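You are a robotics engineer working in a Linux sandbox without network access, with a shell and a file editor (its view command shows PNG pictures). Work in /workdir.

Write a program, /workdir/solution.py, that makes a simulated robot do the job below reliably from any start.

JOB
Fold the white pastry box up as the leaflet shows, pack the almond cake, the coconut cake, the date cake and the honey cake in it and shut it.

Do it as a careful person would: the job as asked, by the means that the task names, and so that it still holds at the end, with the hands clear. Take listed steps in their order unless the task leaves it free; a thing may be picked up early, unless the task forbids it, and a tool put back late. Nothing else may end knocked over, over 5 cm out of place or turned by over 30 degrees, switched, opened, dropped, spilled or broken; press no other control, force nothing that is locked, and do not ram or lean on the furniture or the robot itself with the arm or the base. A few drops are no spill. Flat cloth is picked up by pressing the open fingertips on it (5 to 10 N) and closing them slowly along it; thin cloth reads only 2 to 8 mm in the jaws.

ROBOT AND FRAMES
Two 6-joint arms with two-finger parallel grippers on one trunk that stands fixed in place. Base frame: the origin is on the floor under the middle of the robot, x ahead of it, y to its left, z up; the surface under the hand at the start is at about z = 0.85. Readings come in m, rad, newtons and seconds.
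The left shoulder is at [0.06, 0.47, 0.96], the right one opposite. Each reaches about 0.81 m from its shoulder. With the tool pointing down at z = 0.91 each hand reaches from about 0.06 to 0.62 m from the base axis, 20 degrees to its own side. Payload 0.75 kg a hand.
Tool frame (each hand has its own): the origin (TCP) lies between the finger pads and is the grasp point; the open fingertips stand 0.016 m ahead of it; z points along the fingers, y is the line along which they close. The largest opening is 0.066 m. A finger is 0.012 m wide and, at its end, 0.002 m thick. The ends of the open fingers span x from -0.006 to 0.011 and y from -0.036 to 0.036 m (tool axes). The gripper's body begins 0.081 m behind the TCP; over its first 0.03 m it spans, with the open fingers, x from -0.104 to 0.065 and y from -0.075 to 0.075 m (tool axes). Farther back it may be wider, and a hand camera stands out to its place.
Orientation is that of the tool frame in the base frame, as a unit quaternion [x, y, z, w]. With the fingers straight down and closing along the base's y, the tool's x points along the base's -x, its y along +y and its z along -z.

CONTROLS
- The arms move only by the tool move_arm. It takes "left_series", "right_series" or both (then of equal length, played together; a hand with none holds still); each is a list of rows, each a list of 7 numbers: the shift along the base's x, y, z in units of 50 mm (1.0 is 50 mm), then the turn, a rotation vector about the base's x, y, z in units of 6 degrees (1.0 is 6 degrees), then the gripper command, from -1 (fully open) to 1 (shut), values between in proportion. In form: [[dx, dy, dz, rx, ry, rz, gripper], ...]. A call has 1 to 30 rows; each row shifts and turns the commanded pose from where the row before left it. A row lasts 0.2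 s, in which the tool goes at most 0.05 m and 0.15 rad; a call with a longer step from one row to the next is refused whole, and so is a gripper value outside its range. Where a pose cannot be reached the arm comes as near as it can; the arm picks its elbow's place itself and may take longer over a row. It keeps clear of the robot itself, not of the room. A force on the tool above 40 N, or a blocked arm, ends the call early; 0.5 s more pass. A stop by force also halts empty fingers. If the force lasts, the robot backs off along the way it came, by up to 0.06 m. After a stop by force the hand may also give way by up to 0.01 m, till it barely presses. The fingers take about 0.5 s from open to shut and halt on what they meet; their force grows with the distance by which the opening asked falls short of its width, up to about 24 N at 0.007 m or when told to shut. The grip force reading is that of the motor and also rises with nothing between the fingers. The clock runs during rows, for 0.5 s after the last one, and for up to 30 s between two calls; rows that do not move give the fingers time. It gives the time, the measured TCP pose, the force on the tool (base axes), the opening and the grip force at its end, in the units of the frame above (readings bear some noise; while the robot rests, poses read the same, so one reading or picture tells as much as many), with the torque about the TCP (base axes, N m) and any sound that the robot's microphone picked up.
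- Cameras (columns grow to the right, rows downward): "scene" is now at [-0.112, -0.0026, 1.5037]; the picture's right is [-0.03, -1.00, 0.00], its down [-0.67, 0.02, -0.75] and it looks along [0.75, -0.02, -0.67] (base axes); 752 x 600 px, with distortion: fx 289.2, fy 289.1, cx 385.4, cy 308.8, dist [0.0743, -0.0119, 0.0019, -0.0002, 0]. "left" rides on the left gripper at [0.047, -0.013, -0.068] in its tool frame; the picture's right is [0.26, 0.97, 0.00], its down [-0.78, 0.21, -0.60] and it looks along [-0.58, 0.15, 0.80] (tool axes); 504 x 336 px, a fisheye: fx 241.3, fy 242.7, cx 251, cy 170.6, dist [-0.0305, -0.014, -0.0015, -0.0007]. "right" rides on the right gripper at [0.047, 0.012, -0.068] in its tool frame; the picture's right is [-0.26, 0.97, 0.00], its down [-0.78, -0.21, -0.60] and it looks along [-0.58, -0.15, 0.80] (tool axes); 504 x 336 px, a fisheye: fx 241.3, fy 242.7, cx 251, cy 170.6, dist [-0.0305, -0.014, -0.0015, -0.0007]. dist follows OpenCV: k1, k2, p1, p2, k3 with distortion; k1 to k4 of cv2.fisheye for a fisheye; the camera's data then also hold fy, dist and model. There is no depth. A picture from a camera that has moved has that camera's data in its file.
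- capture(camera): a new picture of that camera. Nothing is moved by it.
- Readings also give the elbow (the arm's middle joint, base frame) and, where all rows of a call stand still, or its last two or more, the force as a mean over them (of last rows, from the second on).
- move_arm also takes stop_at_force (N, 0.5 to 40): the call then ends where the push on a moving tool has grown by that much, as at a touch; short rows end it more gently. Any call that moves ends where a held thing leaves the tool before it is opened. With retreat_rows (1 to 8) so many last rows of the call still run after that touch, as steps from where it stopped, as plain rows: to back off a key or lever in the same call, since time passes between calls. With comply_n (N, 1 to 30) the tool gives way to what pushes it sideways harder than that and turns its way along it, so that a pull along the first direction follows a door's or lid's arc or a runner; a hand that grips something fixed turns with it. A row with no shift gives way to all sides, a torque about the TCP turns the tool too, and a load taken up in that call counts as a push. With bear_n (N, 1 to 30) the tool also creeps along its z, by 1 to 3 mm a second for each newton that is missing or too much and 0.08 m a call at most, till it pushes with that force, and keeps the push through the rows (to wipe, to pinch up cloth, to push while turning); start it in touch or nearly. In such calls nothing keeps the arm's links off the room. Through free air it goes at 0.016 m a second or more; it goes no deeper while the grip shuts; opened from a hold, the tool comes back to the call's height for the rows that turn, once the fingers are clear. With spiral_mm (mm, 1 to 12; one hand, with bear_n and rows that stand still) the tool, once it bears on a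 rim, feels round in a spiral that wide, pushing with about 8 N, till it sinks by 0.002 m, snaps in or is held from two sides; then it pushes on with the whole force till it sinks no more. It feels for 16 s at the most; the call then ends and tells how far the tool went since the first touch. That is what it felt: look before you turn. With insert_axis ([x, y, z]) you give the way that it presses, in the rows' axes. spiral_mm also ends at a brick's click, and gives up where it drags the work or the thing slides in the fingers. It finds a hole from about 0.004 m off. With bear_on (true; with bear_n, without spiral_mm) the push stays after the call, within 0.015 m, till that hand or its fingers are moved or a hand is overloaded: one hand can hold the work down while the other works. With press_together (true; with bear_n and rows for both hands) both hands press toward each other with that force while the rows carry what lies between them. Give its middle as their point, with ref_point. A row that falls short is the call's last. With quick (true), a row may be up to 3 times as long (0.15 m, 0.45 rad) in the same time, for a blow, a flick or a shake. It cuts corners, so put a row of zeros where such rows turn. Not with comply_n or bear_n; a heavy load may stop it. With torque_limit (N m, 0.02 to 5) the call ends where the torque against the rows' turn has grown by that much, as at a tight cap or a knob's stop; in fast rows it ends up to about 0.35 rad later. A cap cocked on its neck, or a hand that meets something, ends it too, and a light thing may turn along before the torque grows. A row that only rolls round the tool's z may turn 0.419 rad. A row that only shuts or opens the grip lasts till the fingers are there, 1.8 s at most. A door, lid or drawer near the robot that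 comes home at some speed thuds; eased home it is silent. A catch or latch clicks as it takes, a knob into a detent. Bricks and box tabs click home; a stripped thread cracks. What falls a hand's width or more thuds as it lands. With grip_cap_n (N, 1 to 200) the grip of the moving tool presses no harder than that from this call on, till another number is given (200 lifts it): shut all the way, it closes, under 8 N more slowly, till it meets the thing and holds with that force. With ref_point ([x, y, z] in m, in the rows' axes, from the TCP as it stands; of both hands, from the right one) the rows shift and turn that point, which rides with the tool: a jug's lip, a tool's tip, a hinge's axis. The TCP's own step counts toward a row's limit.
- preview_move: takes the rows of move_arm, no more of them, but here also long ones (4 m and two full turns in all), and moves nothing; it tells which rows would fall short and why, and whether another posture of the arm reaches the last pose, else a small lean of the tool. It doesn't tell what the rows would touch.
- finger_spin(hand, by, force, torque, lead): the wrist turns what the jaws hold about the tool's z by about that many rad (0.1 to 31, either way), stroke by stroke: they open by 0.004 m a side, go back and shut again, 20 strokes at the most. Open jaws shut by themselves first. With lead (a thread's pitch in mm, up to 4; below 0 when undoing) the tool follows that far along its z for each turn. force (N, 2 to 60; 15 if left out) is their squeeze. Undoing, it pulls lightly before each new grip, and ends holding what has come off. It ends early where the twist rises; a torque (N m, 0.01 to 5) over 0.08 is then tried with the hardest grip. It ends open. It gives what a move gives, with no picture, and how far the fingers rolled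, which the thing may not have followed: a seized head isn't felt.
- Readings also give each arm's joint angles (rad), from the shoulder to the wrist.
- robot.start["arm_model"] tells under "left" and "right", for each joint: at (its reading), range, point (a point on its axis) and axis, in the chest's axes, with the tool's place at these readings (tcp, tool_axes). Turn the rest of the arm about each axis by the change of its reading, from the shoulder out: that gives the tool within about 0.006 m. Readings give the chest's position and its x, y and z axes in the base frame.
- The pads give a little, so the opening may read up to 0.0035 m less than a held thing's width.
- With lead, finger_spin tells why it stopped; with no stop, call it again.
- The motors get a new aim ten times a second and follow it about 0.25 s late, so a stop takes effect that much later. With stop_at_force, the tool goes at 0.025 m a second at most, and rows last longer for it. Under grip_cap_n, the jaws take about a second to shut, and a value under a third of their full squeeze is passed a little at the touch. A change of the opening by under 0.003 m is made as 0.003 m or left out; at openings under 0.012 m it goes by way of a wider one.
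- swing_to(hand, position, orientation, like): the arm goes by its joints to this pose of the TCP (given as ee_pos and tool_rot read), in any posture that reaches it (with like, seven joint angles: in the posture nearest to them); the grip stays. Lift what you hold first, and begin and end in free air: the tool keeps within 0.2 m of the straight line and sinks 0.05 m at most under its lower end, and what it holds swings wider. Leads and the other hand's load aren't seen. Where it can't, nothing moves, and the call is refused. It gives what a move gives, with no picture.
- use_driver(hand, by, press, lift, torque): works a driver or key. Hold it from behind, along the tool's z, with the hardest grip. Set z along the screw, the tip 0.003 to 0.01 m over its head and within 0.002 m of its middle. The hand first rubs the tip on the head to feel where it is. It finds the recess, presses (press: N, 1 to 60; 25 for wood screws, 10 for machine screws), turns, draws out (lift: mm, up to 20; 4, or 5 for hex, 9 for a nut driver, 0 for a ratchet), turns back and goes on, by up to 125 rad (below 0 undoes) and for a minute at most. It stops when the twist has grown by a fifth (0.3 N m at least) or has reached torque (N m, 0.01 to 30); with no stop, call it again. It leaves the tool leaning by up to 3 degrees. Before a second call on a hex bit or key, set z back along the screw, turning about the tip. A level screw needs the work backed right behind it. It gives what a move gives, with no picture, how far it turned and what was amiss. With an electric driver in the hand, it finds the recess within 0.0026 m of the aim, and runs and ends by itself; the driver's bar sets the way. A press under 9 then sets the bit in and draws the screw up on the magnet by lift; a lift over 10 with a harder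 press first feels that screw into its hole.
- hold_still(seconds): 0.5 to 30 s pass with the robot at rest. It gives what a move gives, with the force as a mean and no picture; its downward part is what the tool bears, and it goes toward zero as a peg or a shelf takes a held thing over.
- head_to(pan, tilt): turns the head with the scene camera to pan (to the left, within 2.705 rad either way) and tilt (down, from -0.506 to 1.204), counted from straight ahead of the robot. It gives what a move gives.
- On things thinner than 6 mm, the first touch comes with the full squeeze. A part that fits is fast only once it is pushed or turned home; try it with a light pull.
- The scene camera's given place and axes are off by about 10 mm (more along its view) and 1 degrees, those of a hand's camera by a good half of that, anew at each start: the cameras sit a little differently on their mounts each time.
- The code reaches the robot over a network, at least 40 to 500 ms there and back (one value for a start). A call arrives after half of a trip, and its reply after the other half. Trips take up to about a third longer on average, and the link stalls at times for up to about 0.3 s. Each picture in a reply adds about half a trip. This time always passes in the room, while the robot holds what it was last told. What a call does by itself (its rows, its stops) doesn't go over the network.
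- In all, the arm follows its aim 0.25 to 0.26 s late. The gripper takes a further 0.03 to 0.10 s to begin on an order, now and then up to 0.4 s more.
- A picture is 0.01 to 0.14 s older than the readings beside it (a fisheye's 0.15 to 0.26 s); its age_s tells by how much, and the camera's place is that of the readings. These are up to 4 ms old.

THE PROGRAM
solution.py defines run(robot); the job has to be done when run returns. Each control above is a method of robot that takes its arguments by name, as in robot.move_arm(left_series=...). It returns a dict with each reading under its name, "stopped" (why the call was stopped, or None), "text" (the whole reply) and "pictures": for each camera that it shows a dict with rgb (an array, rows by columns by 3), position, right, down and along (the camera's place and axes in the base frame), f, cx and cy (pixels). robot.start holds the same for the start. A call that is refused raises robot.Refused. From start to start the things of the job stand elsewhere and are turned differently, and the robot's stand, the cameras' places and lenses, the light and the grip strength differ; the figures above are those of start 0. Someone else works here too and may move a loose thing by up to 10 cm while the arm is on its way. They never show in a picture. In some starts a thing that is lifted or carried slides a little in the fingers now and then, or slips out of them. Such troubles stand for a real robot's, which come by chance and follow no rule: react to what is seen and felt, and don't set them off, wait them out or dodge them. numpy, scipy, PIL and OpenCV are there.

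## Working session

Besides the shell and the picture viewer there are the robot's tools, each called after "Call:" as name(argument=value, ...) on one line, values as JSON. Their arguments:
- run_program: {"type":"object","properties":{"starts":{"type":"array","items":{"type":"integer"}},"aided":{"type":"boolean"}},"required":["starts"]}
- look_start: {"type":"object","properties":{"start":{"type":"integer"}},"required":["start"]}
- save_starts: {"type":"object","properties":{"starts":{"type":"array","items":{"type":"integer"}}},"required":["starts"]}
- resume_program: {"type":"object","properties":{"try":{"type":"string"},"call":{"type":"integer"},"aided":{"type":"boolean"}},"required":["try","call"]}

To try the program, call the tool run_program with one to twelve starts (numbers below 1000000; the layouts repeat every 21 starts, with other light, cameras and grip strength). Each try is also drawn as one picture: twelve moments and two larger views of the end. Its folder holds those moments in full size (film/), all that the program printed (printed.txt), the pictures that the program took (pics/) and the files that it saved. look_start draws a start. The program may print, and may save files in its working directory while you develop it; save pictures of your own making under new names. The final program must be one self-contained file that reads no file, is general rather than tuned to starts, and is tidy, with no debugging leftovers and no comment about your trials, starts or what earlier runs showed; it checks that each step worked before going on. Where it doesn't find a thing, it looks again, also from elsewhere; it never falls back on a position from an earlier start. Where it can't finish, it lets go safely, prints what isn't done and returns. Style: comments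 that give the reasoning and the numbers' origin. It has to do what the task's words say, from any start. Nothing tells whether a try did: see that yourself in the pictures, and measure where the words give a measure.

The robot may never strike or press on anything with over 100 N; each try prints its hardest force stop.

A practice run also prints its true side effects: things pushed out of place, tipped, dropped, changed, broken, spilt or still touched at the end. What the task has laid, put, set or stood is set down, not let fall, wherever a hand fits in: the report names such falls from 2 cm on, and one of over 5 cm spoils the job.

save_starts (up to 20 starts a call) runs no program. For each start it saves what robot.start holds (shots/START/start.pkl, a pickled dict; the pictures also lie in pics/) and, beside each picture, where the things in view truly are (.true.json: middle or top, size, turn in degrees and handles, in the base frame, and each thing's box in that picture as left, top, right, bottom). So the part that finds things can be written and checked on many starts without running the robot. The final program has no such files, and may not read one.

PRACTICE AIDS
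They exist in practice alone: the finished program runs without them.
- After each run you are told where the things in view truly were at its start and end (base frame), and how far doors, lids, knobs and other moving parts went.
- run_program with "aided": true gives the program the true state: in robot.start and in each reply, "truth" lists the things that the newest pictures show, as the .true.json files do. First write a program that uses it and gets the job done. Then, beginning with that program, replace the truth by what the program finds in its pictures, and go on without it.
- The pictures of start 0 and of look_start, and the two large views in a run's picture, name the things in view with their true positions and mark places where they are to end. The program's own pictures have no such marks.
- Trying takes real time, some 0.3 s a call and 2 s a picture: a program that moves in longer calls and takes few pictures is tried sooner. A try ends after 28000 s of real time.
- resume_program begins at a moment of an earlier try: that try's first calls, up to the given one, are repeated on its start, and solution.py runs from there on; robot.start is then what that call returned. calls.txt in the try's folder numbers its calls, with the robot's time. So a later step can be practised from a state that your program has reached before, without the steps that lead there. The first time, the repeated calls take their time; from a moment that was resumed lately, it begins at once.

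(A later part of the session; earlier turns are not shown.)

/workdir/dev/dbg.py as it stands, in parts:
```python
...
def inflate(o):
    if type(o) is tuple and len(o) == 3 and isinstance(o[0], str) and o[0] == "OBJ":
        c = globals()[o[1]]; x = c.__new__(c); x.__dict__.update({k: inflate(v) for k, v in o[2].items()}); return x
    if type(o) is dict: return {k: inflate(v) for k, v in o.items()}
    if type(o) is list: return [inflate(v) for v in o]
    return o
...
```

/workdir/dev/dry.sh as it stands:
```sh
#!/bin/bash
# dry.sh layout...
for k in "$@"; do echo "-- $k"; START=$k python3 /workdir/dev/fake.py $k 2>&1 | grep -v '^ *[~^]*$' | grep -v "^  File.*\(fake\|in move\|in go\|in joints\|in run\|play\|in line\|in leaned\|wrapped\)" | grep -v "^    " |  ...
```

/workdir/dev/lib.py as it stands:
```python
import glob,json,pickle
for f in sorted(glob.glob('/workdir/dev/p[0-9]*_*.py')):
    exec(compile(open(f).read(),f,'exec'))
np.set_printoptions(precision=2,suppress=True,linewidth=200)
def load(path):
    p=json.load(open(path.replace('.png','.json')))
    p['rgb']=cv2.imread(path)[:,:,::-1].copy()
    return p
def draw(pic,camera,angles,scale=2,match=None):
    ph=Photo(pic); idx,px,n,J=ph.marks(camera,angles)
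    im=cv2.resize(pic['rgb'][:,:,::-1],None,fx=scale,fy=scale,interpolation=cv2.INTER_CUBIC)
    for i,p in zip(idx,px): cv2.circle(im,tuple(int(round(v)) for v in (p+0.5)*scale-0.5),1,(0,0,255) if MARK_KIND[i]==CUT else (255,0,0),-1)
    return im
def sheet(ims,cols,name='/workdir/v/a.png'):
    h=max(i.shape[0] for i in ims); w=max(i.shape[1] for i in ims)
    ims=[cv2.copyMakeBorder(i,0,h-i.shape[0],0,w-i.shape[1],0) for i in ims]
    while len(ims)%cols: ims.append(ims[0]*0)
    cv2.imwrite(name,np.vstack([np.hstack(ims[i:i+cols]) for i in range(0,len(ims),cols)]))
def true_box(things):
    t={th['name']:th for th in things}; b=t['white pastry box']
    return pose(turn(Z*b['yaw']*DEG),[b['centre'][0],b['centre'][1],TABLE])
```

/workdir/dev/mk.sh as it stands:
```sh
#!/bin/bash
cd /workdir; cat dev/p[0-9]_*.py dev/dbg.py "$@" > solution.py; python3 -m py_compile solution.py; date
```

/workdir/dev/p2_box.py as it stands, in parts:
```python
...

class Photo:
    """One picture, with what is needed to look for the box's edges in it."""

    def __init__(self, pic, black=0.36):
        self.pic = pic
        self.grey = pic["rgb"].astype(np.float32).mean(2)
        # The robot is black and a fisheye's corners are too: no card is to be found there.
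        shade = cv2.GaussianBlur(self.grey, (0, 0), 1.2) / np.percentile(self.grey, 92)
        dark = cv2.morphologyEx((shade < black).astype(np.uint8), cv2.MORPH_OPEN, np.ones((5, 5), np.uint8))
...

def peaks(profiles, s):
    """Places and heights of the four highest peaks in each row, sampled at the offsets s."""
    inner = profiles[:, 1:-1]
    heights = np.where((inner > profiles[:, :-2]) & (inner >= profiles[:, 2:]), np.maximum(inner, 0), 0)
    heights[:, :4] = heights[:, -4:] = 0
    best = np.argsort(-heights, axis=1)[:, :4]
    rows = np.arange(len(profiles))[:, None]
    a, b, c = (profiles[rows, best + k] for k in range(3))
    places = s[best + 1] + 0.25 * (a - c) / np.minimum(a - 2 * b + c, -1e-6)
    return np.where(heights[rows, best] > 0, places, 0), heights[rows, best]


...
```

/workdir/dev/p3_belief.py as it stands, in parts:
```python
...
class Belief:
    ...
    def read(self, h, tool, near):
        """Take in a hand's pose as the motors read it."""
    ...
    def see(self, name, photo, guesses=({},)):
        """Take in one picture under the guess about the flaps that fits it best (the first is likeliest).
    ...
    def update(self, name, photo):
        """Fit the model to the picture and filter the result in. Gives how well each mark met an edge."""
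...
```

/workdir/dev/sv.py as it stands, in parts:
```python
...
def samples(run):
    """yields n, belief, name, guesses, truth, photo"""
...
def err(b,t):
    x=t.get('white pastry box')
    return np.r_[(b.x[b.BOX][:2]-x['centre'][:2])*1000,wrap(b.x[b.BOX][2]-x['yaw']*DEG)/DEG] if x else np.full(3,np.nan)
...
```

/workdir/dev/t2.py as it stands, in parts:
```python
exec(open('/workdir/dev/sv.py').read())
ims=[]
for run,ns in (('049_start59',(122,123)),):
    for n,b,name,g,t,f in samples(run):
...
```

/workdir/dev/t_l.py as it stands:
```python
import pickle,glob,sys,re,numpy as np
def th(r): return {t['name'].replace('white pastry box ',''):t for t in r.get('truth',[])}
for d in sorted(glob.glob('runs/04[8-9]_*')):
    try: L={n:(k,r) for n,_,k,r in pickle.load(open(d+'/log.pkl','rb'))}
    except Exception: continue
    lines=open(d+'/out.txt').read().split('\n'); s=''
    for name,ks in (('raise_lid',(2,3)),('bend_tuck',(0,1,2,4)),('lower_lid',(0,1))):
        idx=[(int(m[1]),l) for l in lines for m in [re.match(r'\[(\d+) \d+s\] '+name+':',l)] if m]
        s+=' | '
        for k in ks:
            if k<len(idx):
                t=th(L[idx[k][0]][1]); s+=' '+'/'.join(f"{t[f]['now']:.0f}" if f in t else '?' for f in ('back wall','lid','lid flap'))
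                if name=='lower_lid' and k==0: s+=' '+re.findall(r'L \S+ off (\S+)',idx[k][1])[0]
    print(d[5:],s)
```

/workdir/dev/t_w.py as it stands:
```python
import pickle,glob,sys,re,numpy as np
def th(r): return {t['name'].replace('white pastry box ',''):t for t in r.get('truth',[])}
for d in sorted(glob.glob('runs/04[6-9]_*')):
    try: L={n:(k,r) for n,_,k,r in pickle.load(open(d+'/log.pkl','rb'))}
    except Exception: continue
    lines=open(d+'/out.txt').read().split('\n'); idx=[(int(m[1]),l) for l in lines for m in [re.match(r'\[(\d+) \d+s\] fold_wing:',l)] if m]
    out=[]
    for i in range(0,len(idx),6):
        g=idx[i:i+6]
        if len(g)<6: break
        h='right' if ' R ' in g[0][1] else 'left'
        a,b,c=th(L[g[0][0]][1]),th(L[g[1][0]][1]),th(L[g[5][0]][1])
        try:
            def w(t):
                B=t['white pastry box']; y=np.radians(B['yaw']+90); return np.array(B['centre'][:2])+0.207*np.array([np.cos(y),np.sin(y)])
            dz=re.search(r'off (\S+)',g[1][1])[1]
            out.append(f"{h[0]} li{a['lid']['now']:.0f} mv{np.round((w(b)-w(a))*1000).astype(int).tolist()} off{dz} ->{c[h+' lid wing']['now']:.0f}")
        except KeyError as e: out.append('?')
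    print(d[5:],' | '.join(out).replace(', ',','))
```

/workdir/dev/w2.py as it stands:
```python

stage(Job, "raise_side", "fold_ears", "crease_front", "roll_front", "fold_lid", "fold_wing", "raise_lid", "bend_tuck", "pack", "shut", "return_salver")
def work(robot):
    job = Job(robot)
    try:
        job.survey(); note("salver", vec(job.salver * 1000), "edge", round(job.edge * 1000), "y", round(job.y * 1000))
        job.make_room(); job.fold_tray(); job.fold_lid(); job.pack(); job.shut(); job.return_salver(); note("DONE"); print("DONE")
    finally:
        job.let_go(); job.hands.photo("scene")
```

```bash
cd /workdir && cat > dev/t3.py <<'EOF'
exec(open('/workdir/dev/sv.py').read())
src=open('/workdir/dev/p2_box.py').read()
old={}; old.update(globals()); i=src.index('class Photo'); j=src.index('def peaks')
exec('\n'.join(l for l in src[i:j].split('\n') if 'dark |=' not in l),old)
JUMPS=[]
D=[]
for run in ('049_start59','049_start44','049_start61','048_start38','049_start49'):
    for n,b0,name,g,t,f in samples(run):
        pic=load(f); r=[]
        for P in (old['Photo'],Photo):
            b=pickle.loads(pickle.dumps(b0)); b=inflate(b); sh=b.see(name,P(pic),g); r+=[sh,*err(b,t)]
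        D.append(r)
        if abs(r[0]-r[4])>0.05 or np.abs(np.subtract(r[1:4],r[5:8])).max()>1.5: print(run,n,name,np.round(r,2))
D=np.array(D); print(len(D),D[:,0].mean(),D[:,4].mean(),D[:,0].min(),D[:,4].min())
EOF
time python3 dev/t3.py
```

```text
049_start59 123 right [ 0.37  1.59 -4.62 -0.82  0.51  1.85 -7.01 -0.71]
049_start44 118 right [ 0.55 -2.19  1.5  -0.15  0.62 -2.04  1.41 -0.12]
049_start44 124 right [ 0.56 -1.98  1.01 -0.24  0.62 -1.67  1.   -0.17]
049_start44 244 left [ 0.68 -1.74  3.36  0.83  0.69 -0.76 -1.36  1.1 ]
049_start61 141 right [ 0.57 -3.96 -0.1   0.32  0.65 -4.03 -0.48  0.31]
049_start61 147 right [ 0.56 -4.86  0.38  0.35  0.64 -4.95  0.31  0.33]
049_start61 218 left [ 0.71 -3.63  1.53  0.26  0.63 -4.    1.57  0.21]
048_start38 113 right [ 0.52  0.39 -6.06 -1.53  0.63  0.62 -6.26 -1.47]
048_start38 119 right [ 0.52 -0.02 -6.34 -1.54  0.63  0.   -6.26 -1.54]
049_start49 65 left [ 0.73  7.42 -3.69  0.1   0.8   7.45 -3.64  0.09]
189 0.7190395608410701 0.7239795441789594 0.3665224328569079 0.5133135256004236
real	2m2.714s
user	3m45.403s
sys	0m4.200s
```

```bash
cd /workdir && dev/mk.sh dev/w2.py && dev/dry.sh 3 12 2>&1 | tail -12 | cut -c1-160
```

```text
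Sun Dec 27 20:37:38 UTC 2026
DONE
end: call 258 time 480
-- 12
call 37 fold_ear:1322: row 14/17 hands 14 mm L bar R bar
call 38 fold_ear:1325: row 3/5 hands 19 mm L bar R bar
call 39 fold_ear:1322: row 16/19 hands 15 mm L bar R bar
call 40 fold_ear:1325: row 3/5 hands 14 mm L bar R bar
call 136 fold_wing:1579: row 4/4 hands 19 mm L bar R bar
call 146 raise_lid:1609: row 10/10 hands 19 mm L bar R bar
call 153 bend_tuck:1648: row 10/10 hands 19 mm L motor R bar
DONE
end: call 229 time 433
```

Call:
run_program(starts=[66,80,82,75,64,65,67,68], aided=true)

```text
start 66: the program ran to its end; ended at 580 s after 285 calls; force stops 0; side effects: none; picture: runs/050_start66/film.png
truly, at the start (base frame, m): white pastry box middle [0.436, 0.238, 0.851], turned -91.0 degrees; almond cake middle [0.415, -0.066, 0.864], turned -109.0 degrees; white pastry box inside top [0.438, 0.238, 0.853], turned -91.0 degrees; coconut cake middle [0.453, -0.141, 0.864], turned 161.0 degrees; date cake middle [0.491, -0.028, 0.863], turned 161.0 degrees; honey cake middle [0.528, -0.104, 0.863], turned -109.0 degrees; cake salver middle [0.472, -0.085, 0.853], turned -154.0 degrees; white pastry box inner wall middle [0.286, 0.239, 0.851], turned to -0.0 degrees (shut 90.0, open 0.0); white pastry box wall top middle [0.311, 0.239, 0.851], turned to -0.0 degrees (shut 90.0, open 0.0); white pastry box front wall middle [0.337, 0.239, 0.851], turned to -0.0 degrees (shut 90.0, open 0.0); white pastry box right front ear middle [0.333, 0.13, 0.851], turned to -0.0 degrees (shut 90.0, open 0.0); white pastry box left front ear middle [0.336, 0.348, 0.851], turned to -0.0 degrees (shut 90.0, open 0.0); white pastry box right side middle [0.435, 0.128, 0.851], turned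 to 0.0 degrees (shut 90.0, open 0.0); white pastry box left side middle [0.437, 0.347, 0.851], turned to 0.0 degrees (shut 90.0, open 0.0); white pastry box back wall middle [0.536, 0.237, 0.851], turned to -0.0 degrees (shut 90.0, open 0.0); white pastry box right back ear middle [0.534, 0.128, 0.851], turned to 0.0 degrees (shut 90.0, open 0.0)
truly, at the end (base frame, m): white pastry box inside top [0.375, 0.111, 0.853], turned -89.0 degrees; white pastry box wall top middle [0.299, 0.11, 0.897], turned to 86.8 degrees (shut 90.0, open 0.0); white pastry box front wall middle [0.296, 0.11, 0.874], turned to 89.4 degrees (shut 90.0, open 0.0); white pastry box inner wall middle [0.303, 0.11, 0.875], turned to 92.3 degrees (shut 90.0, open 0.0); white pastry box lid flap middle [0.308, 0.11, 0.875], turned to 85.7 degrees (shut 90.0, open 0.0); white pastry box lid middle [0.38, 0.111, 0.895], turned to 93.9 degrees (shut 90.0, open 0.0); white pastry box left lid wing middle [0.376, 0.193, 0.878], turned to 89.4 degrees (shut 90.0, open 0.0); white pastry box left side middle [0.371, 0.198, 0.874], turned to 89.5 degrees (shut 90.0, open 0.0); cake salver middle [0.48, -0.077, 0.853], turned -153.0 degrees; white pastry box right lid wing middle [0.379, 0.032, 0.878], turned to 98.0 degrees (shut 90.0, open 0.0); white pastry box right side middle [0.375, 0.025, 0.874], turned to 91.6 degrees (shut 90.0, open 0.0); white pastry box back wall middle [0.451, 0.113, 0.874], turned to 87.3 degrees (shut 90.0, open 0.0); orange half middle [0.645, -0.275, 0.868], turned 83.0 degrees; orange half middle [0.643, -0.359, 0.868], turned 85.0 degrees; orange half middle [0.73, -0.275, 0.868], turned 88.0 degrees; orange middle [0.601, -0.451, 0.886]
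truly, parts that move: white pastry box inner wall turns from 90 (shut) to 0 (open) degrees: -0 at the start, -0 to 132.3 on the way, 92.3 at the end; white pastry box wall top turns from 90 (shut) to 0 (open) degrees: -0 at the start, -0 to 88.5 on the way, 86.8 at the end; white pastry box front wall turns from 90 (shut) to 0 (open) degrees: -0 at the start, -0 to 90.6 on the way, 89.4 at the end; white pastry box right front ear turns from 90 (shut) to 0 (open) degrees: -0 at the start, -76.8 to 172 on the way, 89.6 at the end; white pastry box left front ear turns from 90 (shut) to 0 (open) degrees: -0 at the start, -78.8 to 172 on the way, 89.6 at the end; white pastry box right side turns from 90 (shut) to 0 (open) degrees: 0 at the start, 0 to 160.3 on the way, 91.6 at the end; white pastry box left side turns from 90 (shut) to 0 (open) degrees: 0 at the start, 0 to 161.1 on the way, 89.5 at the end; white pastry box back wall turns from 90 (shut) to 0 (open) degrees: -0 at the start, -2.4 to 90.6 on the way, 87.3 at the end
DONE

start 80: the program ran to its end; ended at 548 s after 276 calls; force stops 0; side effects: none; picture: runs/050_start80/film.png
truly, at the start (base frame, m): white pastry box middle [0.431, 0.286, 0.851], turned -103.0 degrees; almond cake middle [0.483, -0.041, 0.864], turned 130.0 degrees; white pastry box inside top [0.432, 0.286, 0.853], turned -103.0 degrees; coconut cake middle [0.399, -0.033, 0.864], turned 40.0 degrees; date cake middle [0.475, -0.124, 0.863], turned 40.0 degrees; honey cake middle [0.391, -0.117, 0.863], turned 130.0 degrees; white pastry box right front ear middle [0.307, 0.203, 0.851], turned to -0.0 degrees (shut 90.0, open 0.0); white pastry box right side middle [0.406, 0.18, 0.851], turned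 to 0.0 degrees (shut 90.0, open 0.0); white pastry box front wall middle [0.334, 0.309, 0.851], turned to -0.0 degrees (shut 90.0, open 0.0); white pastry box wall top middle [0.309, 0.315, 0.851], turned to -0.0 degrees (shut 90.0, open 0.0); white pastry box inner wall middle [0.284, 0.321, 0.851], turned to -0.0 degrees (shut 90.0, open 0.0); white pastry box right back ear middle [0.502, 0.157, 0.851], turned to 0.0 degrees (shut 90.0, open 0.0); white pastry box back wall middle [0.527, 0.263, 0.851], turned to -0.0 degrees (shut 90.0, open 0.0); white pastry box left front ear middle [0.357, 0.415, 0.851], turned to -0.0 degrees (shut 90.0, open 0.0); white pastry box left side middle [0.456, 0.392, 0.851], turned to 0.0 degrees (shut 90.0, open 0.0); cake salver middle [0.437, -0.079, 0.853], turned 85.0 degrees
truly, at the end (base frame, m): white pastry box middle [0.366, 0.113, 0.851], turned -88.0 degrees; white pastry box inside top [0.368, 0.113, 0.853], turned -88.0 degrees; white pastry box wall top middle [0.293, 0.11, 0.897], turned to 88.1 degrees (shut 90.0, open 0.0); white pastry box lid flap middle [0.301, 0.11, 0.877], turned to 86.4 degrees (shut 90.0, open 0.0); white pastry box front wall middle [0.289, 0.11, 0.874], turned to 89.4 degrees (shut 90.0, open 0.0); white pastry box inner wall middle [0.297, 0.11, 0.875], turned to 91.0 degrees (shut 90.0, open 0.0); white pastry box lid middle [0.373, 0.113, 0.896], turned to 93.1 degrees (shut 90.0, open 0.0); white pastry box left side middle [0.363, 0.2, 0.874], turned to 89.6 degrees (shut 90.0, open 0.0); cake salver middle [0.423, -0.083, 0.853], turned 88.0 degrees; white pastry box right side middle [0.37, 0.027, 0.874], turned to 91.6 degrees (shut 90.0, open 0.0); white pastry box right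 lid wing middle [0.374, 0.033, 0.879], turned to 97.7 degrees (shut 90.0, open 0.0); white pastry box back wall middle [0.444, 0.116, 0.874], turned to 87.3 degrees (shut 90.0, open 0.0); orange half middle [0.645, -0.175, 0.868], turned 83.0 degrees; orange half middle [0.643, -0.259, 0.868], turned 85.0 degrees; orange middle [0.601, -0.351, 0.886]; orange half middle [0.73, -0.175, 0.868], turned 88.0 degrees
truly, parts that move: white pastry box right front ear turns from 90 (shut) to 0 (open) degrees: -0 at the start, -75.3 to 172 on the way, 89.6 at the end; white pastry box right side turns from 90 (shut) to 0 (open) degrees: 0 at the start, 0 to 159.9 on the way, 91.6 at the end; white pastry box front wall turns from 90 (shut) to 0 (open) degrees: -0 at the start, -0 to 90.6 on the way, 89.4 at the end; white pastry box wall top turns from 90 (shut) to 0 (open) degrees: -0 at the start, -0 to 90.1 on the way, 88.1 at the end; white pastry box inner wall turns from 90 (shut) to 0 (open) degrees: -0 at the start, -0 to 130.8 on the way, 91 at the end; white pastry box right back ear turns from 90 (shut) to 0 (open) degrees: 0 at the start, -75.2 to 172 on the way, 89.5 at the end; white pastry box back wall turns from 90 (shut) to 0 (open) degrees: -0 at the start, -2.5 to 90.5 on the way, 87.3 at the end; white pastry box left front ear turns from 90 (shut) to 0 (open) degrees: -0 at the start, -78.9 to 172 on the way, 89.6 at the end
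DONE

start 82: the program ran to its end; ended at 540 s after 265 calls; force stops 0; side effects: none; picture: runs/050_start82/film.png
truly, at the start (base frame, m): white pastry box middle [0.474, 0.286, 0.851], turned -83.0 degrees; almond cake middle [0.418, -0.138, 0.864], turned -31.0 degrees; white pastry box inside top [0.476, 0.286, 0.853], turned -83.0 degrees; coconut cake middle [0.5, -0.118, 0.864], turned -121.0 degrees; date cake middle [0.397, -0.057, 0.863], turned -121.0 degrees; honey cake middle [0.479, -0.036, 0.863], turned -31.0 degrees; white pastry box wall top middle [0.35, 0.27, 0.851], turned to 0.0 degrees (shut 90.0, open 0.0); white pastry box inner wall middle [0.325, 0.266, 0.851], turned to 0.0 degrees (shut 90.0, open 0.0); white pastry box front wall middle [0.376, 0.273, 0.851], turned to -0.0 degrees (shut 90.0, open 0.0); white pastry box right front ear middle [0.387, 0.165, 0.851], turned to -0.0 degrees (shut 90.0, open 0.0); white pastry box right side middle [0.488, 0.178, 0.851], turned to 0.0 degrees (shut 90.0, open 0.0); white pastry box left front ear middle [0.359, 0.381, 0.851], turned to -0.0 degrees (shut 90.0, open 0.0); white pastry box left side middle [0.46, 0.394, 0.851], turned to 0.0 degrees (shut 90.0, open 0.0); white pastry box back wall middle [0.573, 0.299, 0.851], turned to -0.0 degrees (shut 90.0, open 0.0); white pastry box right back ear middle [0.586, 0.191, 0.851], turned to 0.0 degrees (shut 90.0, open 0.0); white pastry box left back ear middle [0.558, 0.407, 0.851], turned to 0.0 degrees (shut 90.0, open 0.0)
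truly, at the end (base frame, m): white pastry box middle [0.376, 0.108, 0.851], turned -92.0 degrees; white pastry box inside top [0.378, 0.108, 0.853], turned -92.0 degrees; white pastry box wall top middle [0.303, 0.11, 0.897], turned to 86.3 degrees (shut 90.0, open 0.0); white pastry box lid flap middle [0.311, 0.11, 0.878], turned to 87.3 degrees (shut 90.0, open 0.0); white pastry box front wall middle [0.299, 0.11, 0.874], turned to 89.3 degrees (shut 90.0, open 0.0); white pastry box inner wall middle [0.306, 0.11, 0.875], turned to 92.7 degrees (shut 90.0, open 0.0); white pastry box lid middle [0.383, 0.108, 0.896], turned to 92.4 degrees (shut 90.0, open 0.0); white pastry box left side middle [0.378, 0.195, 0.874], turned to 89.2 degrees (shut 90.0, open 0.0); cake salver middle [0.457, -0.08, 0.853], turned -73.0 degrees; white pastry box right lid wing middle [0.378, 0.028, 0.879], turned to 98.0 degrees (shut 90.0, open 0.0); white pastry box right side middle [0.374, 0.021, 0.874], turned to 89.1 degrees (shut 90.0, open 0.0); white pastry box back wall middle [0.454, 0.106, 0.874], turned to 87.9 degrees (shut 90.0, open 0.0); orange half middle [0.645, -0.225, 0.868], turned 84.0 degrees; orange half middle [0.643, -0.309, 0.868], turned 85.0 degrees; orange middle [0.601, -0.4, 0.886]; orange half middle [0.73, -0.224, 0.868], turned 88.0 degrees
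truly, parts that move: white pastry box wall top turns from 90 (shut) to 0 (open) degrees: 0 at the start, 0 to 87.7 on the way, 86.3 at the end; white pastry box inner wall turns from 90 (shut) to 0 (open) degrees: 0 at the start, 0 to 130.1 on the way, 92.7 at the end; white pastry box front wall turns from 90 (shut) to 0 (open) degrees: -0 at the start, -0 to 90.7 on the way, 89.3 at the end; white pastry box right front ear turns from 90 (shut) to 0 (open) degrees: -0 at the start, -77.7 to 172 on the way, 89.6 at the end; white pastry box right side turns from 90 (shut) to 0 (open) degrees: 0 at the start, 0 to 160.6 on the way, 89.1 at the end; white pastry box left front ear turns from 90 (shut) to 0 (open) degrees: -0 at the start, -78.5 to 172 on the way, 89.6 at the end; white pastry box left side turns from 90 (shut) to 0 (open) degrees: 0 at the start, 0 to 160.8 on the way, 89.2 at the end; white pastry box back wall turns from 90 (shut) to 0 (open) degrees: -0 at the start, -2.1 to 90.5 on the way, 87.9 at the end
DONE

start 75: the program ran to its end; ended at 512 s after 262 calls; force stops 0; side effects: none; picture: runs/050_start75/film.png
truly, at the start (base frame, m): white pastry box middle [0.387, 0.11, 0.851], turned -121.0 degrees; almond cake middle [0.361, -0.277, 0.864], turned -12.0 degrees; white pastry box inside top [0.388, 0.109, 0.853], turned -121.0 degrees; coconut cake middle [0.431, -0.231, 0.864], turned -102.0 degrees; date cake middle [0.315, -0.207, 0.863], turned -102.0 degrees; honey cake middle [0.385, -0.161, 0.863], turned -12.0 degrees; white pastry box right side middle [0.33, 0.016, 0.851], turned to 0.0 degrees (shut 90.0, open 0.0); white pastry box right front ear middle [0.243, 0.069, 0.851], turned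 to -0.0 degrees (shut 90.0, open 0.0); white pastry box front wall middle [0.302, 0.161, 0.851], turned to -0.0 degrees (shut 90.0, open 0.0); white pastry box wall top middle [0.28, 0.175, 0.851], turned to 0.0 degrees (shut 90.0, open 0.0); white pastry box right back ear middle [0.415, -0.035, 0.851], turned to 0.0 degrees (shut 90.0, open 0.0); white pastry box inner wall middle [0.258, 0.188, 0.851], turned to 0.0 degrees (shut 90.0, open 0.0); white pastry box back wall middle [0.472, 0.058, 0.851], turned to -0.0 degrees (shut 90.0, open 0.0); white pastry box left side middle [0.443, 0.203, 0.851], turned to 0.0 degrees (shut 90.0, open 0.0); white pastry box left front ear middle [0.356, 0.256, 0.851], turned to -0.0 degrees (shut 90.0, open 0.0); cake salver middle [0.373, -0.219, 0.853], turned -57.0 degrees
truly, at the end (base frame, m): white pastry box middle [0.328, 0.057, 0.851], turned -90.0 degrees; white pastry box inside top [0.33, 0.057, 0.853], turned -90.0 degrees; white pastry box wall top middle [0.255, 0.057, 0.897], turned to 86.1 degrees (shut 90.0, open 0.0); white pastry box lid flap middle [0.263, 0.057, 0.882], turned to 87.7 degrees (shut 90.0, open 0.0); white pastry box front wall middle [0.251, 0.056, 0.874], turned to 89.4 degrees (shut 90.0, open 0.0); white pastry box inner wall middle [0.259, 0.057, 0.875], turned to 93.0 degrees (shut 90.0, open 0.0); white pastry box lid middle [0.336, 0.057, 0.898], turned to 91.6 degrees (shut 90.0, open 0.0); white pastry box left side middle [0.328, 0.144, 0.874], turned to 89.4 degrees (shut 90.0, open 0.0); white pastry box right lid wing middle [0.333, -0.022, 0.881], turned to 98.0 degrees (shut 90.0, open 0.0); white pastry box right side middle [0.329, -0.029, 0.874], turned to 90.5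 degrees (shut 90.0, open 0.0); cake salver middle [0.373, -0.217, 0.853], turned -57.0 degrees; white pastry box back wall middle [0.406, 0.058, 0.874], turned to 87.1 degrees (shut 90.0, open 0.0); orange half middle [0.595, -0.375, 0.868], turned 83.0 degrees; orange half middle [0.68, -0.375, 0.868], turned 88.0 degrees; orange half middle [0.593, -0.459, 0.868], turned 85.0 degrees
truly, parts that move: white pastry box right side turns from 90 (shut) to 0 (open) degrees: 0 at the start, 0 to 160.8 on the way, 90.5 at the end; white pastry box right front ear turns from 90 (shut) to 0 (open) degrees: -0 at the start, -78.3 to 172 on the way, 89.6 at the end; white pastry box front wall turns from 90 (shut) to 0 (open) degrees: -0 at the start, -0 to 90.7 on the way, 89.4 at the end; white pastry box wall top turns from 90 (shut) to 0 (open) degrees: 0 at the start, 0 to 88 on the way, 86.1 at the end; white pastry box right back ear turns from 90 (shut) to 0 (open) degrees: 0 at the start, -78.2 to 172 on the way, 89.4 at the end; white pastry box inner wall turns from 90 (shut) to 0 (open) degrees: 0 at the start, 0 to 132.3 on the way, 93 at the end; white pastry box back wall turns from 90 (shut) to 0 (open) degrees: -0 at the start, -2.3 to 90.6 on the way, 87.1 at the end; white pastry box left side turns from 90 (shut) to 0 (open) degrees: 0 at the start, 0 to 161 on the way, 89.4 at the end
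DONE

start 64: the program ran to its end; ended at 537 s after 230 calls; force stops 0; side effects: none; picture: runs/050_start64/film.png
truly, at the start (base frame, m): white pastry box middle [0.398, 0.069, 0.851], turned -99.0 degrees; almond cake middle [0.426, -0.297, 0.864], turned 99.0 degrees; white pastry box inside top [0.4, 0.069, 0.853], turned -99.0 degrees; coconut cake middle [0.358, -0.248, 0.864], turned 9.0 degrees; date cake middle [0.377, -0.365, 0.863], turned 9.0 degrees; honey cake middle [0.309, -0.316, 0.863], turned 99.0 degrees; box leaflet middle [0.523, 0.516, 0.983], turned -96.0 degrees; cake salver middle [0.367, -0.307, 0.853], turned 54.0 degrees; orange half middle [0.595, -0.425, 0.868], turned 83.0 degrees; orange half middle [0.593, -0.509, 0.868], turned 85.0 degrees; orange middle [0.551, -0.601, 0.886]; white pastry box left front ear middle [0.315, 0.193, 0.851], turned to -0.0 degrees (shut 90.0, open 0.0); white pastry box left side middle [0.416, 0.177, 0.851], turned to 0.0 degrees (shut 90.0, open 0.0); orange half middle [0.68, -0.425, 0.868], turned 88.0 degrees; white pastry box right side middle [0.38, -0.039, 0.851], turned to 0.0 degrees (shut 90.0, open 0.0); white pastry box right back ear middle [0.478, -0.054, 0.851], turned to 0.0 degrees (shut 90.0, open 0.0)
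truly, at the end (base frame, m): white pastry box inside top [0.333, 0.041, 0.853], turned -94.0 degrees; white pastry box wall top middle [0.258, 0.046, 0.897], turned to 87.6 degrees (shut 90.0, open 0.0); white pastry box front wall middle [0.254, 0.046, 0.874], turned to 89.3 degrees (shut 90.0, open 0.0); white pastry box inner wall middle [0.262, 0.045, 0.875], turned to 91.5 degrees (shut 90.0, open 0.0); white pastry box lid flap middle [0.266, 0.045, 0.875], turned to 85.5 degrees (shut 90.0, open 0.0); white pastry box lid middle [0.338, 0.041, 0.895], turned to 94.1 degrees (shut 90.0, open 0.0); white pastry box left side middle [0.337, 0.127, 0.874], turned to 89.9 degrees (shut 90.0, open 0.0); white pastry box right lid wing middle [0.331, -0.039, 0.878], turned to 98.6 degrees (shut 90.0, open 0.0); white pastry box right side middle [0.326, -0.045, 0.874], turned to 90.5 degrees (shut 90.0, open 0.0); white pastry box back wall middle [0.409, 0.036, 0.874], turned to 87.3 degrees (shut 90.0, open 0.0); cake salver middle [0.367, -0.306, 0.853], turned 54.0 degrees; orange half middle [0.595, -0.425, 0.868], turned 83.0 degrees; orange half middle [0.68, -0.425, 0.868], turned 88.0 degrees; olive pitter plunger middle [0.85, 0.06, 1.023], slid to -0.0 (shut 0.0, open 0.044)
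truly, parts that move: white pastry box left front ear turns from 90 (shut) to 0 (open) degrees: -0 at the start, -78.9 to 172 on the way, 89.6 at the end; white pastry box left side turns from 90 (shut) to 0 (open) degrees: 0 at the start, 0 to 161.1 on the way, 89.9 at the end; white pastry box right side turns from 90 (shut) to 0 (open) degrees: 0 at the start, 0 to 160.6 on the way, 90.5 at the end; white pastry box right back ear turns from 90 (shut) to 0 (open) degrees: 0 at the start, -77.7 to 172 on the way, 89.4 at the end; white pastry box front wall turns from 90 (shut) to 0 (open) degrees: -0 at the start, -0 to 90.6 on the way, 89.3 at the end; white pastry box wall top turns from 90 (shut) to 0 (open) degrees: -0 at the start, -0 to 89.4 on the way, 87.6 at the end; white pastry box inner wall turns from 90 (shut) to 0 (open) degrees: -0 at the start, -0 to 135.7 on the way, 91.5 at the end; white pastry box back wall turns from 90 (shut) to 0 (open) degrees: -0 at the start, -2.3 to 90.6 on the way, 87.3 at the end
DONE

start 65: the program ran to its end; ended at 521 s after 257 calls; force stops 0; side effects: none; picture: runs/050_start65/film.png
truly, at the start (base frame, m): white pastry box middle [0.351, 0.103, 0.851], turned -96.0 degrees; almond cake middle [0.447, -0.295, 0.864], turned 31.0 degrees; white pastry box inside top [0.353, 0.103, 0.853], turned -96.0 degrees; coconut cake middle [0.467, -0.214, 0.864], turned -59.0 degrees; date cake middle [0.365, -0.275, 0.863], turned -59.0 degrees; honey cake middle [0.386, -0.193, 0.863], turned 31.0 degrees; white pastry box right front ear middle [0.238, 0.006, 0.851], turned to -0.0 degrees (shut 90.0, open 0.0); white pastry box right side middle [0.34, -0.005, 0.851], turned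 to 0.0 degrees (shut 90.0, open 0.0); cake salver middle [0.416, -0.244, 0.853], turned -14.0 degrees; white pastry box front wall middle [0.253, 0.114, 0.851], turned to -0.0 degrees (shut 90.0, open 0.0); white pastry box wall top middle [0.227, 0.117, 0.851], turned to -0.0 degrees (shut 90.0, open 0.0); white pastry box inner wall middle [0.202, 0.12, 0.851], turned to -0.0 degrees (shut 90.0, open 0.0); white pastry box right back ear middle [0.438, -0.016, 0.851], turned to 0.0 degrees (shut 90.0, open 0.0); white pastry box back wall middle [0.45, 0.093, 0.851], turned to -0.0 degrees (shut 90.0, open 0.0); white pastry box left front ear middle [0.262, 0.223, 0.851], turned to -0.0 degrees (shut 90.0, open 0.0); white pastry box left side middle [0.363, 0.212, 0.851], turned to 0.0 degrees (shut 90.0, open 0.0)
truly, at the end (base frame, m): white pastry box middle [0.322, 0.036, 0.851], turned -90.0 degrees; white pastry box inside top [0.324, 0.036, 0.853], turned -90.0 degrees; white pastry box wall top middle [0.248, 0.036, 0.897], turned to 87.2 degrees (shut 90.0, open 0.0); white pastry box lid flap middle [0.257, 0.036, 0.879], turned to 87.0 degrees (shut 90.0, open 0.0); white pastry box front wall middle [0.245, 0.036, 0.874], turned to 89.3 degrees (shut 90.0, open 0.0); white pastry box inner wall middle [0.252, 0.036, 0.875], turned to 91.9 degrees (shut 90.0, open 0.0); white pastry box lid middle [0.329, 0.036, 0.897], turned to 92.5 degrees (shut 90.0, open 0.0); cake salver middle [0.409, -0.247, 0.853], turned -15.0 degrees; white pastry box left side middle [0.322, 0.122, 0.874], turned to 89.6 degrees (shut 90.0, open 0.0); white pastry box right lid wing middle [0.326, -0.044, 0.88], turned to 98.0 degrees (shut 90.0, open 0.0); white pastry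 box right side middle [0.322, -0.05, 0.874], turned to 90.6 degrees (shut 90.0, open 0.0); white pastry box back wall middle [0.4, 0.036, 0.874], turned to 87.2 degrees (shut 90.0, open 0.0); orange half middle [0.595, -0.375, 0.868], turned 83.0 degrees; orange half middle [0.593, -0.459, 0.868], turned 85.0 degrees; orange middle [0.551, -0.551, 0.886]; orange half middle [0.68, -0.375, 0.868], turned 88.0 degrees
truly, parts that move: white pastry box right front ear turns from 90 (shut) to 0 (open) degrees: -0 at the start, -77.6 to 172 on the way, 89.6 at the end; white pastry box right side turns from 90 (shut) to 0 (open) degrees: 0 at the start, 0 to 160.6 on the way, 90.6 at the end; white pastry box front wall turns from 90 (shut) to 0 (open) degrees: -0 at the start, -0 to 90.6 on the way, 89.3 at the end; white pastry box wall top turns from 90 (shut) to 0 (open) degrees: -0 at the start, -0 to 88.9 on the way, 87.2 at the end; white pastry box inner wall turns from 90 (shut) to 0 (open) degrees: -0 at the start, -0 to 130.4 on the way, 91.9 at the end; white pastry box right back ear turns from 90 (shut) to 0 (open) degrees: 0 at the start, -77.5 to 172 on the way, 89.4 at the end; white pastry box back wall turns from 90 (shut) to 0 (open) degrees: -0 at the start, -2.1 to 90.6 on the way, 87.2 at the end; white pastry box left front ear turns from 90 (shut) to 0 (open) degrees: -0 at the start, -78.9 to 172 on the way, 89.6 at the end
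DONE

start 67: the program ran to its end; ended at 630 s after 278 calls; force stops 0; side effects: none; picture: runs/050_start67/film.png
truly, at the start (base frame, m): white pastry box middle [0.396, 0.299, 0.851], turned -87.0 degrees; almond cake middle [0.548, 0.016, 0.864], turned 140.0 degrees; white pastry box inside top [0.398, 0.299, 0.853], turned -87.0 degrees; coconut cake middle [0.464, 0.009, 0.864], turned 50.0 degrees; date cake middle [0.555, -0.068, 0.863], turned 50.0 degrees; honey cake middle [0.472, -0.075, 0.863], turned 140.0 degrees; white pastry box front wall middle [0.297, 0.293, 0.851], turned to -0.0 degrees (shut 90.0, open 0.0); white pastry box wall top middle [0.271, 0.292, 0.851], turned to -0.0 degrees (shut 90.0, open 0.0); white pastry box inner wall middle [0.246, 0.291, 0.851], turned to 0.0 degrees (shut 90.0, open 0.0); white pastry box right front ear middle [0.3, 0.184, 0.851], turned to -0.0 degrees (shut 90.0, open 0.0); white pastry box right side middle [0.402, 0.19, 0.851], turned to 0.0 degrees (shut 90.0, open 0.0); white pastry box left front ear middle [0.289, 0.402, 0.851], turned to -0.0 degrees (shut 90.0, open 0.0); white pastry box left side middle [0.39, 0.408, 0.851], turned to 0.0 degrees (shut 90.0, open 0.0); white pastry box back wall middle [0.495, 0.304, 0.851], turned to -0.0 degrees (shut 90.0, open 0.0); white pastry box right back ear middle [0.5, 0.195, 0.851], turned to 0.0 degrees (shut 90.0, open 0.0); white pastry box left back ear middle [0.489, 0.413, 0.851], turned to 0.0 degrees (shut 90.0, open 0.0)
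truly, at the end (base frame, m): white pastry box middle [0.321, 0.112, 0.851], turned -95.0 degrees; white pastry box inside top [0.322, 0.112, 0.853], turned -95.0 degrees; white pastry box wall top middle [0.247, 0.118, 0.897], turned to 87.3 degrees (shut 90.0, open 0.0); white pastry box front wall middle [0.244, 0.119, 0.874], turned to 89.3 degrees (shut 90.0, open 0.0); white pastry box lid flap middle [0.256, 0.118, 0.875], turned to 85.7 degrees (shut 90.0, open 0.0); white pastry box lid middle [0.328, 0.112, 0.895], turned to 93.9 degrees (shut 90.0, open 0.0); cake salver middle [0.49, -0.032, 0.853], turned 99.0 degrees; white pastry box left lid wing middle [0.332, 0.194, 0.878], turned to 90.3 degrees (shut 90.0, open 0.0); white pastry box left side middle [0.328, 0.199, 0.874], turned to 89.6 degrees (shut 90.0, open 0.0); white pastry box right lid wing middle [0.319, 0.033, 0.878], turned to 98.3 degrees (shut 90.0, open 0.0); white pastry box right side middle [0.314, 0.026, 0.874], turned to 90.5 degrees (shut 90.0, open 0.0); white pastry box back wall middle [0.398, 0.106, 0.874], turned to 87.3 degrees (shut 90.0, open 0.0); orange half middle [0.595, -0.225, 0.868], turned 84.0 degrees; orange half middle [0.593, -0.309, 0.868], turned 85.0 degrees; orange half middle [0.68, -0.224, 0.868], turned 88.0 degrees; orange middle [0.551, -0.4, 0.886]
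truly, parts that move: white pastry box front wall turns from 90 (shut) to 0 (open) degrees: -0 at the start, -0 to 90.6 on the way, 89.3 at the end; white pastry box wall top turns from 90 (shut) to 0 (open) degrees: -0 at the start, -0 to 88.7 on the way, 87.3 at the end; white pastry box inner wall turns from 90 (shut) to 0 (open) degrees: 0 at the start, 0 to 131.2 on the way, 91.8 at the end; white pastry box right front ear turns from 90 (shut) to 0 (open) degrees: -0 at the start, -75.4 to 172 on the way, 89.6 at the end; white pastry box right side turns from 90 (shut) to 0 (open) degrees: 0 at the start, 0 to 159.9 on the way, 90.5 at the end; white pastry box left front ear turns from 90 (shut) to 0 (open) degrees: -0 at the start, -78.5 to 172 on the way, 89.6 at the end; white pastry box left side turns from 90 (shut) to 0 (open) degrees: 0 at the start, 0 to 160.9 on the way, 89.6 at the end; white pastry box back wall turns from 90 (shut) to 0 (open) degrees: -0 at the start, -2.2 to 90.6 on the way, 87.3 at the end
DONE

start 68: the program ran to its end; ended at 556 s after 257 calls; force stops 0; side effects: none; picture: runs/050_start68/film.png
truly, at the start (base frame, m): white pastry box middle [0.388, 0.184, 0.851], turned -86.0 degrees; almond cake middle [0.419, -0.177, 0.864], turned 136.0 degrees; white pastry box inside top [0.39, 0.185, 0.853], turned -86.0 degrees; coconut cake middle [0.335, -0.179, 0.864], turned 46.0 degrees; date cake middle [0.42, -0.261, 0.863], turned 46.0 degrees; honey cake middle [0.336, -0.263, 0.863], turned 136.0 degrees; white pastry box right front ear middle [0.294, 0.069, 0.851], turned to -0.0 degrees (shut 90.0, open 0.0); white pastry box wall top middle [0.264, 0.176, 0.851], turned to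 -0.0 degrees (shut 90.0, open 0.0); white pastry box front wall middle [0.289, 0.178, 0.851], turned to -0.0 degrees (shut 90.0, open 0.0); white pastry box inner wall middle [0.238, 0.174, 0.851], turned to -0.0 degrees (shut 90.0, open 0.0); white pastry box right side middle [0.396, 0.076, 0.851], turned to 0.0 degrees (shut 90.0, open 0.0); white pastry box left front ear middle [0.279, 0.286, 0.851], turned to -0.0 degrees (shut 90.0, open 0.0); cake salver middle [0.377, -0.22, 0.853], turned 91.0 degrees; white pastry box right back ear middle [0.494, 0.083, 0.851], turned to 0.0 degrees (shut 90.0, open 0.0); white pastry box back wall middle [0.487, 0.191, 0.851], turned to -0.0 degrees (shut 90.0, open 0.0); white pastry box left side middle [0.381, 0.293, 0.851], turned to 0.0 degrees (shut 90.0, open 0.0)
truly, at the end (base frame, m): white pastry box inside top [0.316, 0.054, 0.853], turned -91.0 degrees; white pastry box wall top middle [0.241, 0.055, 0.897], turned to 85.6 degrees (shut 90.0, open 0.0); white pastry box lid flap middle [0.249, 0.055, 0.879], turned to 86.9 degrees (shut 90.0, open 0.0); white pastry box front wall middle [0.238, 0.055, 0.874], turned to 89.4 degrees (shut 90.0, open 0.0); white pastry box inner wall middle [0.245, 0.055, 0.875], turned to 93.4 degrees (shut 90.0, open 0.0); white pastry box lid middle [0.321, 0.054, 0.897], turned to 92.6 degrees (shut 90.0, open 0.0); white pastry box left side middle [0.316, 0.14, 0.874], turned to 89.6 degrees (shut 90.0, open 0.0); white pastry box right lid wing middle [0.317, -0.026, 0.88], turned to 98.1 degrees (shut 90.0, open 0.0); white pastry box right side middle [0.313, -0.033, 0.874], turned to 90.6 degrees (shut 90.0, open 0.0); cake salver middle [0.377, -0.22, 0.853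], turned 91.0 degrees; white pastry box back wall middle [0.392, 0.052, 0.874], turned to 87.3 degrees (shut 90.0, open 0.0); orange half middle [0.595, -0.325, 0.868], turned 83.0 degrees; orange half middle [0.68, -0.325, 0.868], turned 88.0 degrees; orange half middle [0.593, -0.409, 0.868], turned 85.0 degrees; orange half middle [0.678, -0.41, 0.868], turned 82.0 degrees; orange middle [0.551, -0.501, 0.886]
truly, parts that move: white pastry box right front ear turns from 90 (shut) to 0 (open) degrees: -0 at the start, -77.2 to 172 on the way, 89.6 at the end; white pastry box wall top turns from 90 (shut) to 0 (open) degrees: -0 at the start, -0 to 87.4 on the way, 85.6 at the end; white pastry box front wall turns from 90 (shut) to 0 (open) degrees: -0 at the start, -0 to 90.6 on the way, 89.4 at the end; white pastry box inner wall turns from 90 (shut) to 0 (open) degrees: -0 at the start, -0 to 132.3 on the way, 93.4 at the end; white pastry box right side turns from 90 (shut) to 0 (open) degrees: 0 at the start, 0 to 160.5 on the way, 90.6 at the end; white pastry box left front ear turns from 90 (shut) to 0 (open) degrees: -0 at the start, -78.8 to 172 on the way, 89.6 at the end; white pastry box right back ear turns from 90 (shut) to 0 (open) degrees: 0 at the start, -77.2 to 172 on the way, 90 at the end; white pastry box back wall turns from 90 (shut) to 0 (open) degrees: -0 at the start, -2.2 to 90.6 on the way, 87.3 at the end
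DONE
```

```bash
cd /workdir && mkdir -p keep && cat dev/p[0-9]_*.py > keep/prod_050.py && python3 dev/sum.py '050_*' | cut -c1-260; sed -i "s/04\[6-9\]_/05*_/" dev/t_w.py; sed -i "s/04\[8-9\]_/05*_/" dev/t_l.py; python3 dev/t_w.py; python3 dev/t_l.py; grep -h ajar runs/050_*/out.txt | tr '\n' ' '
```

```text
start64 pre9 rsl14 rsr22 fer12 fel12 cf12 rf26 fl10 fwl12 fwr12 rl10 bt9 p54 s13 rs1 ['DONE']
    (87 l 0.65 err -1,2,0 [('to', 53, 26)]) (106 l 0.63 err 0,2,0 [('to', 42, 88)]) ajar 0.0
    cakes alm [-42 -23] coc [ 19 -23] dat [-19  27] hon [46 25]
start65 pre14 rsl20 rsr22 fer12 fel12 cf18 rf24 fl10 fwl12 fwr12 rl10 bt9 p54 s13 rs13 ['DONE']
    (115 l 0.67 err -5,2,0 [('to', 40, 82), ('in', 69, 97)]) (121 l 0.70 err -5,2,0 [('to', 37, 88), ('in', 64, 91)]) ajar 0.5
    cakes alm [40 28] coc [-47 -21] dat [-20  27] hon [ 14 -21]
start66 pre17 rsl14 rsr22 fer12 fel12 cf18 rf24 fl10 fwl24 fwr30 rl16 bt9 p54 s13 rs8 ['DONE']
    (112 l 0.63 err 0,-2,-2 [('to', 41, 82), ('in', 58, 97)]) ajar 0.0
    cakes alm [-25 -20] coc [ 23 -24] dat [40 25] hon [-13  28]
start67 pre23 rsl14 rsr40 fer12 fel12 cf18 rf24 fl10 fwl12 fwr12 rl10 bt9 p54 s13 rs13 ['DONE']
    (83 r 0.61 err 2,4,1 [('rs', 85, 72)]) (136 l 0.67 err 1,4,1 [('to', 42, 83), ('in', 64, 96)]) ajar 0.0
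    cakes alm [ 18 -25] coc [-43 -22] dat [-20  27] hon [44 24]
start68 pre12 rsl14 rsr19 fer12 fel12 cf18 rf24 fl10 fwl12 fwr12 rl10 bt9 p77 s13 rs1 ['DONE']
    (104 l 0.66 err 0,3,0 [('to', 39, 81), ('in', 63, 98)]) (110 l 0.66 err 1,3,0 [('to', 38, 86), ('in', 64, 93)]) 214:put_cake/left ajar 0.0
    cakes alm [41 26] coc [-21  26] dat [-50 -23] hon [ 15 -23]
start75 pre9 rsl14 rsr22 fer12 fel12 cf18 rf25 fl10 fwl12 fwr12 rl10 bt9 p80 s14 rs1 ['DONE']
    (105 l 0.66 err 4,2,-1 [('to', 44, 80), ('in', 64, 99)]) (111 l 0.67 err 5,2,-1 [('to', 41, 87), ('in', 66, 92)]) 203:take_cake/left 228:put_cake/left 254:lower_lid/left ajar 0.0
    cakes alm [-49 -22] coc [34 27] dat [-24  29] hon [ 16 -20]
start80 pre17 rsl14 rsr22 fer12 fel12 cf18 rf24 fl10 fwl12 fwr30 rl10 bt9 p54 s17 rs13 ['DONE']
    (112 l 0.60 err 2,-4,0 [('to', 40, 83), ('in', 59, 96)]) ajar 4.6 ajar 0.0
    cakes alm [42 25] coc [-17  27] dat [-49 -20] hon [ 22 -24]
start82 pre20 rsl14 rsr19 fer12 fel12 cf18 rf27 fl10 fwl12 fwr18 rl16 bt10 p54 s13 rs8 ['DONE']
    (13 l 0.58 err -40,-10,-1 ) 98:roll_front/left (115 l 0.66 err -4,0,0 [('to', 42, 81), ('in', 64, 98)]) (121 l 0.68 err -5,0,0 [('to', 39, 87), ('in', 61, 92)]) ajar 0.0
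    cakes alm [-46 -21] coc [44 28] dat [-20  27] hon [ 17 -24]
050_start64 l li15 mv[0,0] off3,-3,-1 ->98 | r li15 mv[0,0] off-2,-3,0 ->99
050_start65 l li16 mv[0,0] off1,-2,-1 ->98 | r li15 mv[0,0] off-3,-2,0 ->98
050_start66 l li11 mv[-1,-6] off4,-2,1 ->98 | r li11 mv[-2,6] off-3,-4,1 ->98
050_start67 l li16 mv[0,0] off3,-4,2 ->98 | r li16 mv[0,0] off-3,-2,2 ->99
050_start68 l li16 mv[0,0] off3,-4,1 ->98 | r li16 mv[0,1] off-4,-3,0 ->98
050_start75 l li16 mv[0,0] off4,-2,-4 ->98 | r li15 mv[0,0] off-2,-4,-4 ->98
050_start80 l li12 mv[0,0] off3,-4,1 ->98 | r li11 mv[-4,8] off-5,-4,2 ->98
050_start82 l li14 mv[0,0] off3,-2,0 ->98 | r li14 mv[-2,6] off-5,-7,0 ->98
050_start64  |  73/33/? ?/34/? |  72/?/0 69/?/-4 ?/13/125 26/?/? |  ?/21/65 0,-1,5 ?/64/65
050_start65  |  74/32/? ?/31/? |  72/?/0 66/?/-5 ?/14/127 28/?/? |  ?/22/65 1,-1,4 ?/64/65
050_start66  |  ?/?/? ?/9/? |  82/?/0 79/?/-2 ?/10/125 32/?/? |  ?/13/64 3,-2,2 ?/64/64
050_start67  |  78/25/? ?/31/? |  74/?/0 69/?/-4 ?/13/126 28/?/? |  ?/22/66 1,-5,-2 ?/63/66
050_start68  |  ?/33/? ?/34/? |  71/?/0 68/?/-4 ?/13/126 25/?/? |  ?/22/65 0,-2,4 ?/64/65
050_start75  |  80/21/? ?/29/? |  74/?/0 70/?/-3 ?/14/125 27/?/? |  ?/22/64 2,-2,9 ?/62/64
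050_start80  |  ?/32/? ?/29/? |  75/?/0 73/?/-3 ?/10/126 29/?/? |  ?/16/65 1,-1,4 ?/64/64
050_start82  |  ?/?/? ?/12/? |  76/?/0 75/?/-4 ?/12/125 31/?/? |  ?/17/65 0,0,3 ?/64/64
  ajar 0.0   ajar 0.5   ajar 0.0   ajar 0.0   ajar 0.0   ajar 0.0   ajar 4.6   ajar 0.0   ajar 0.0 
```

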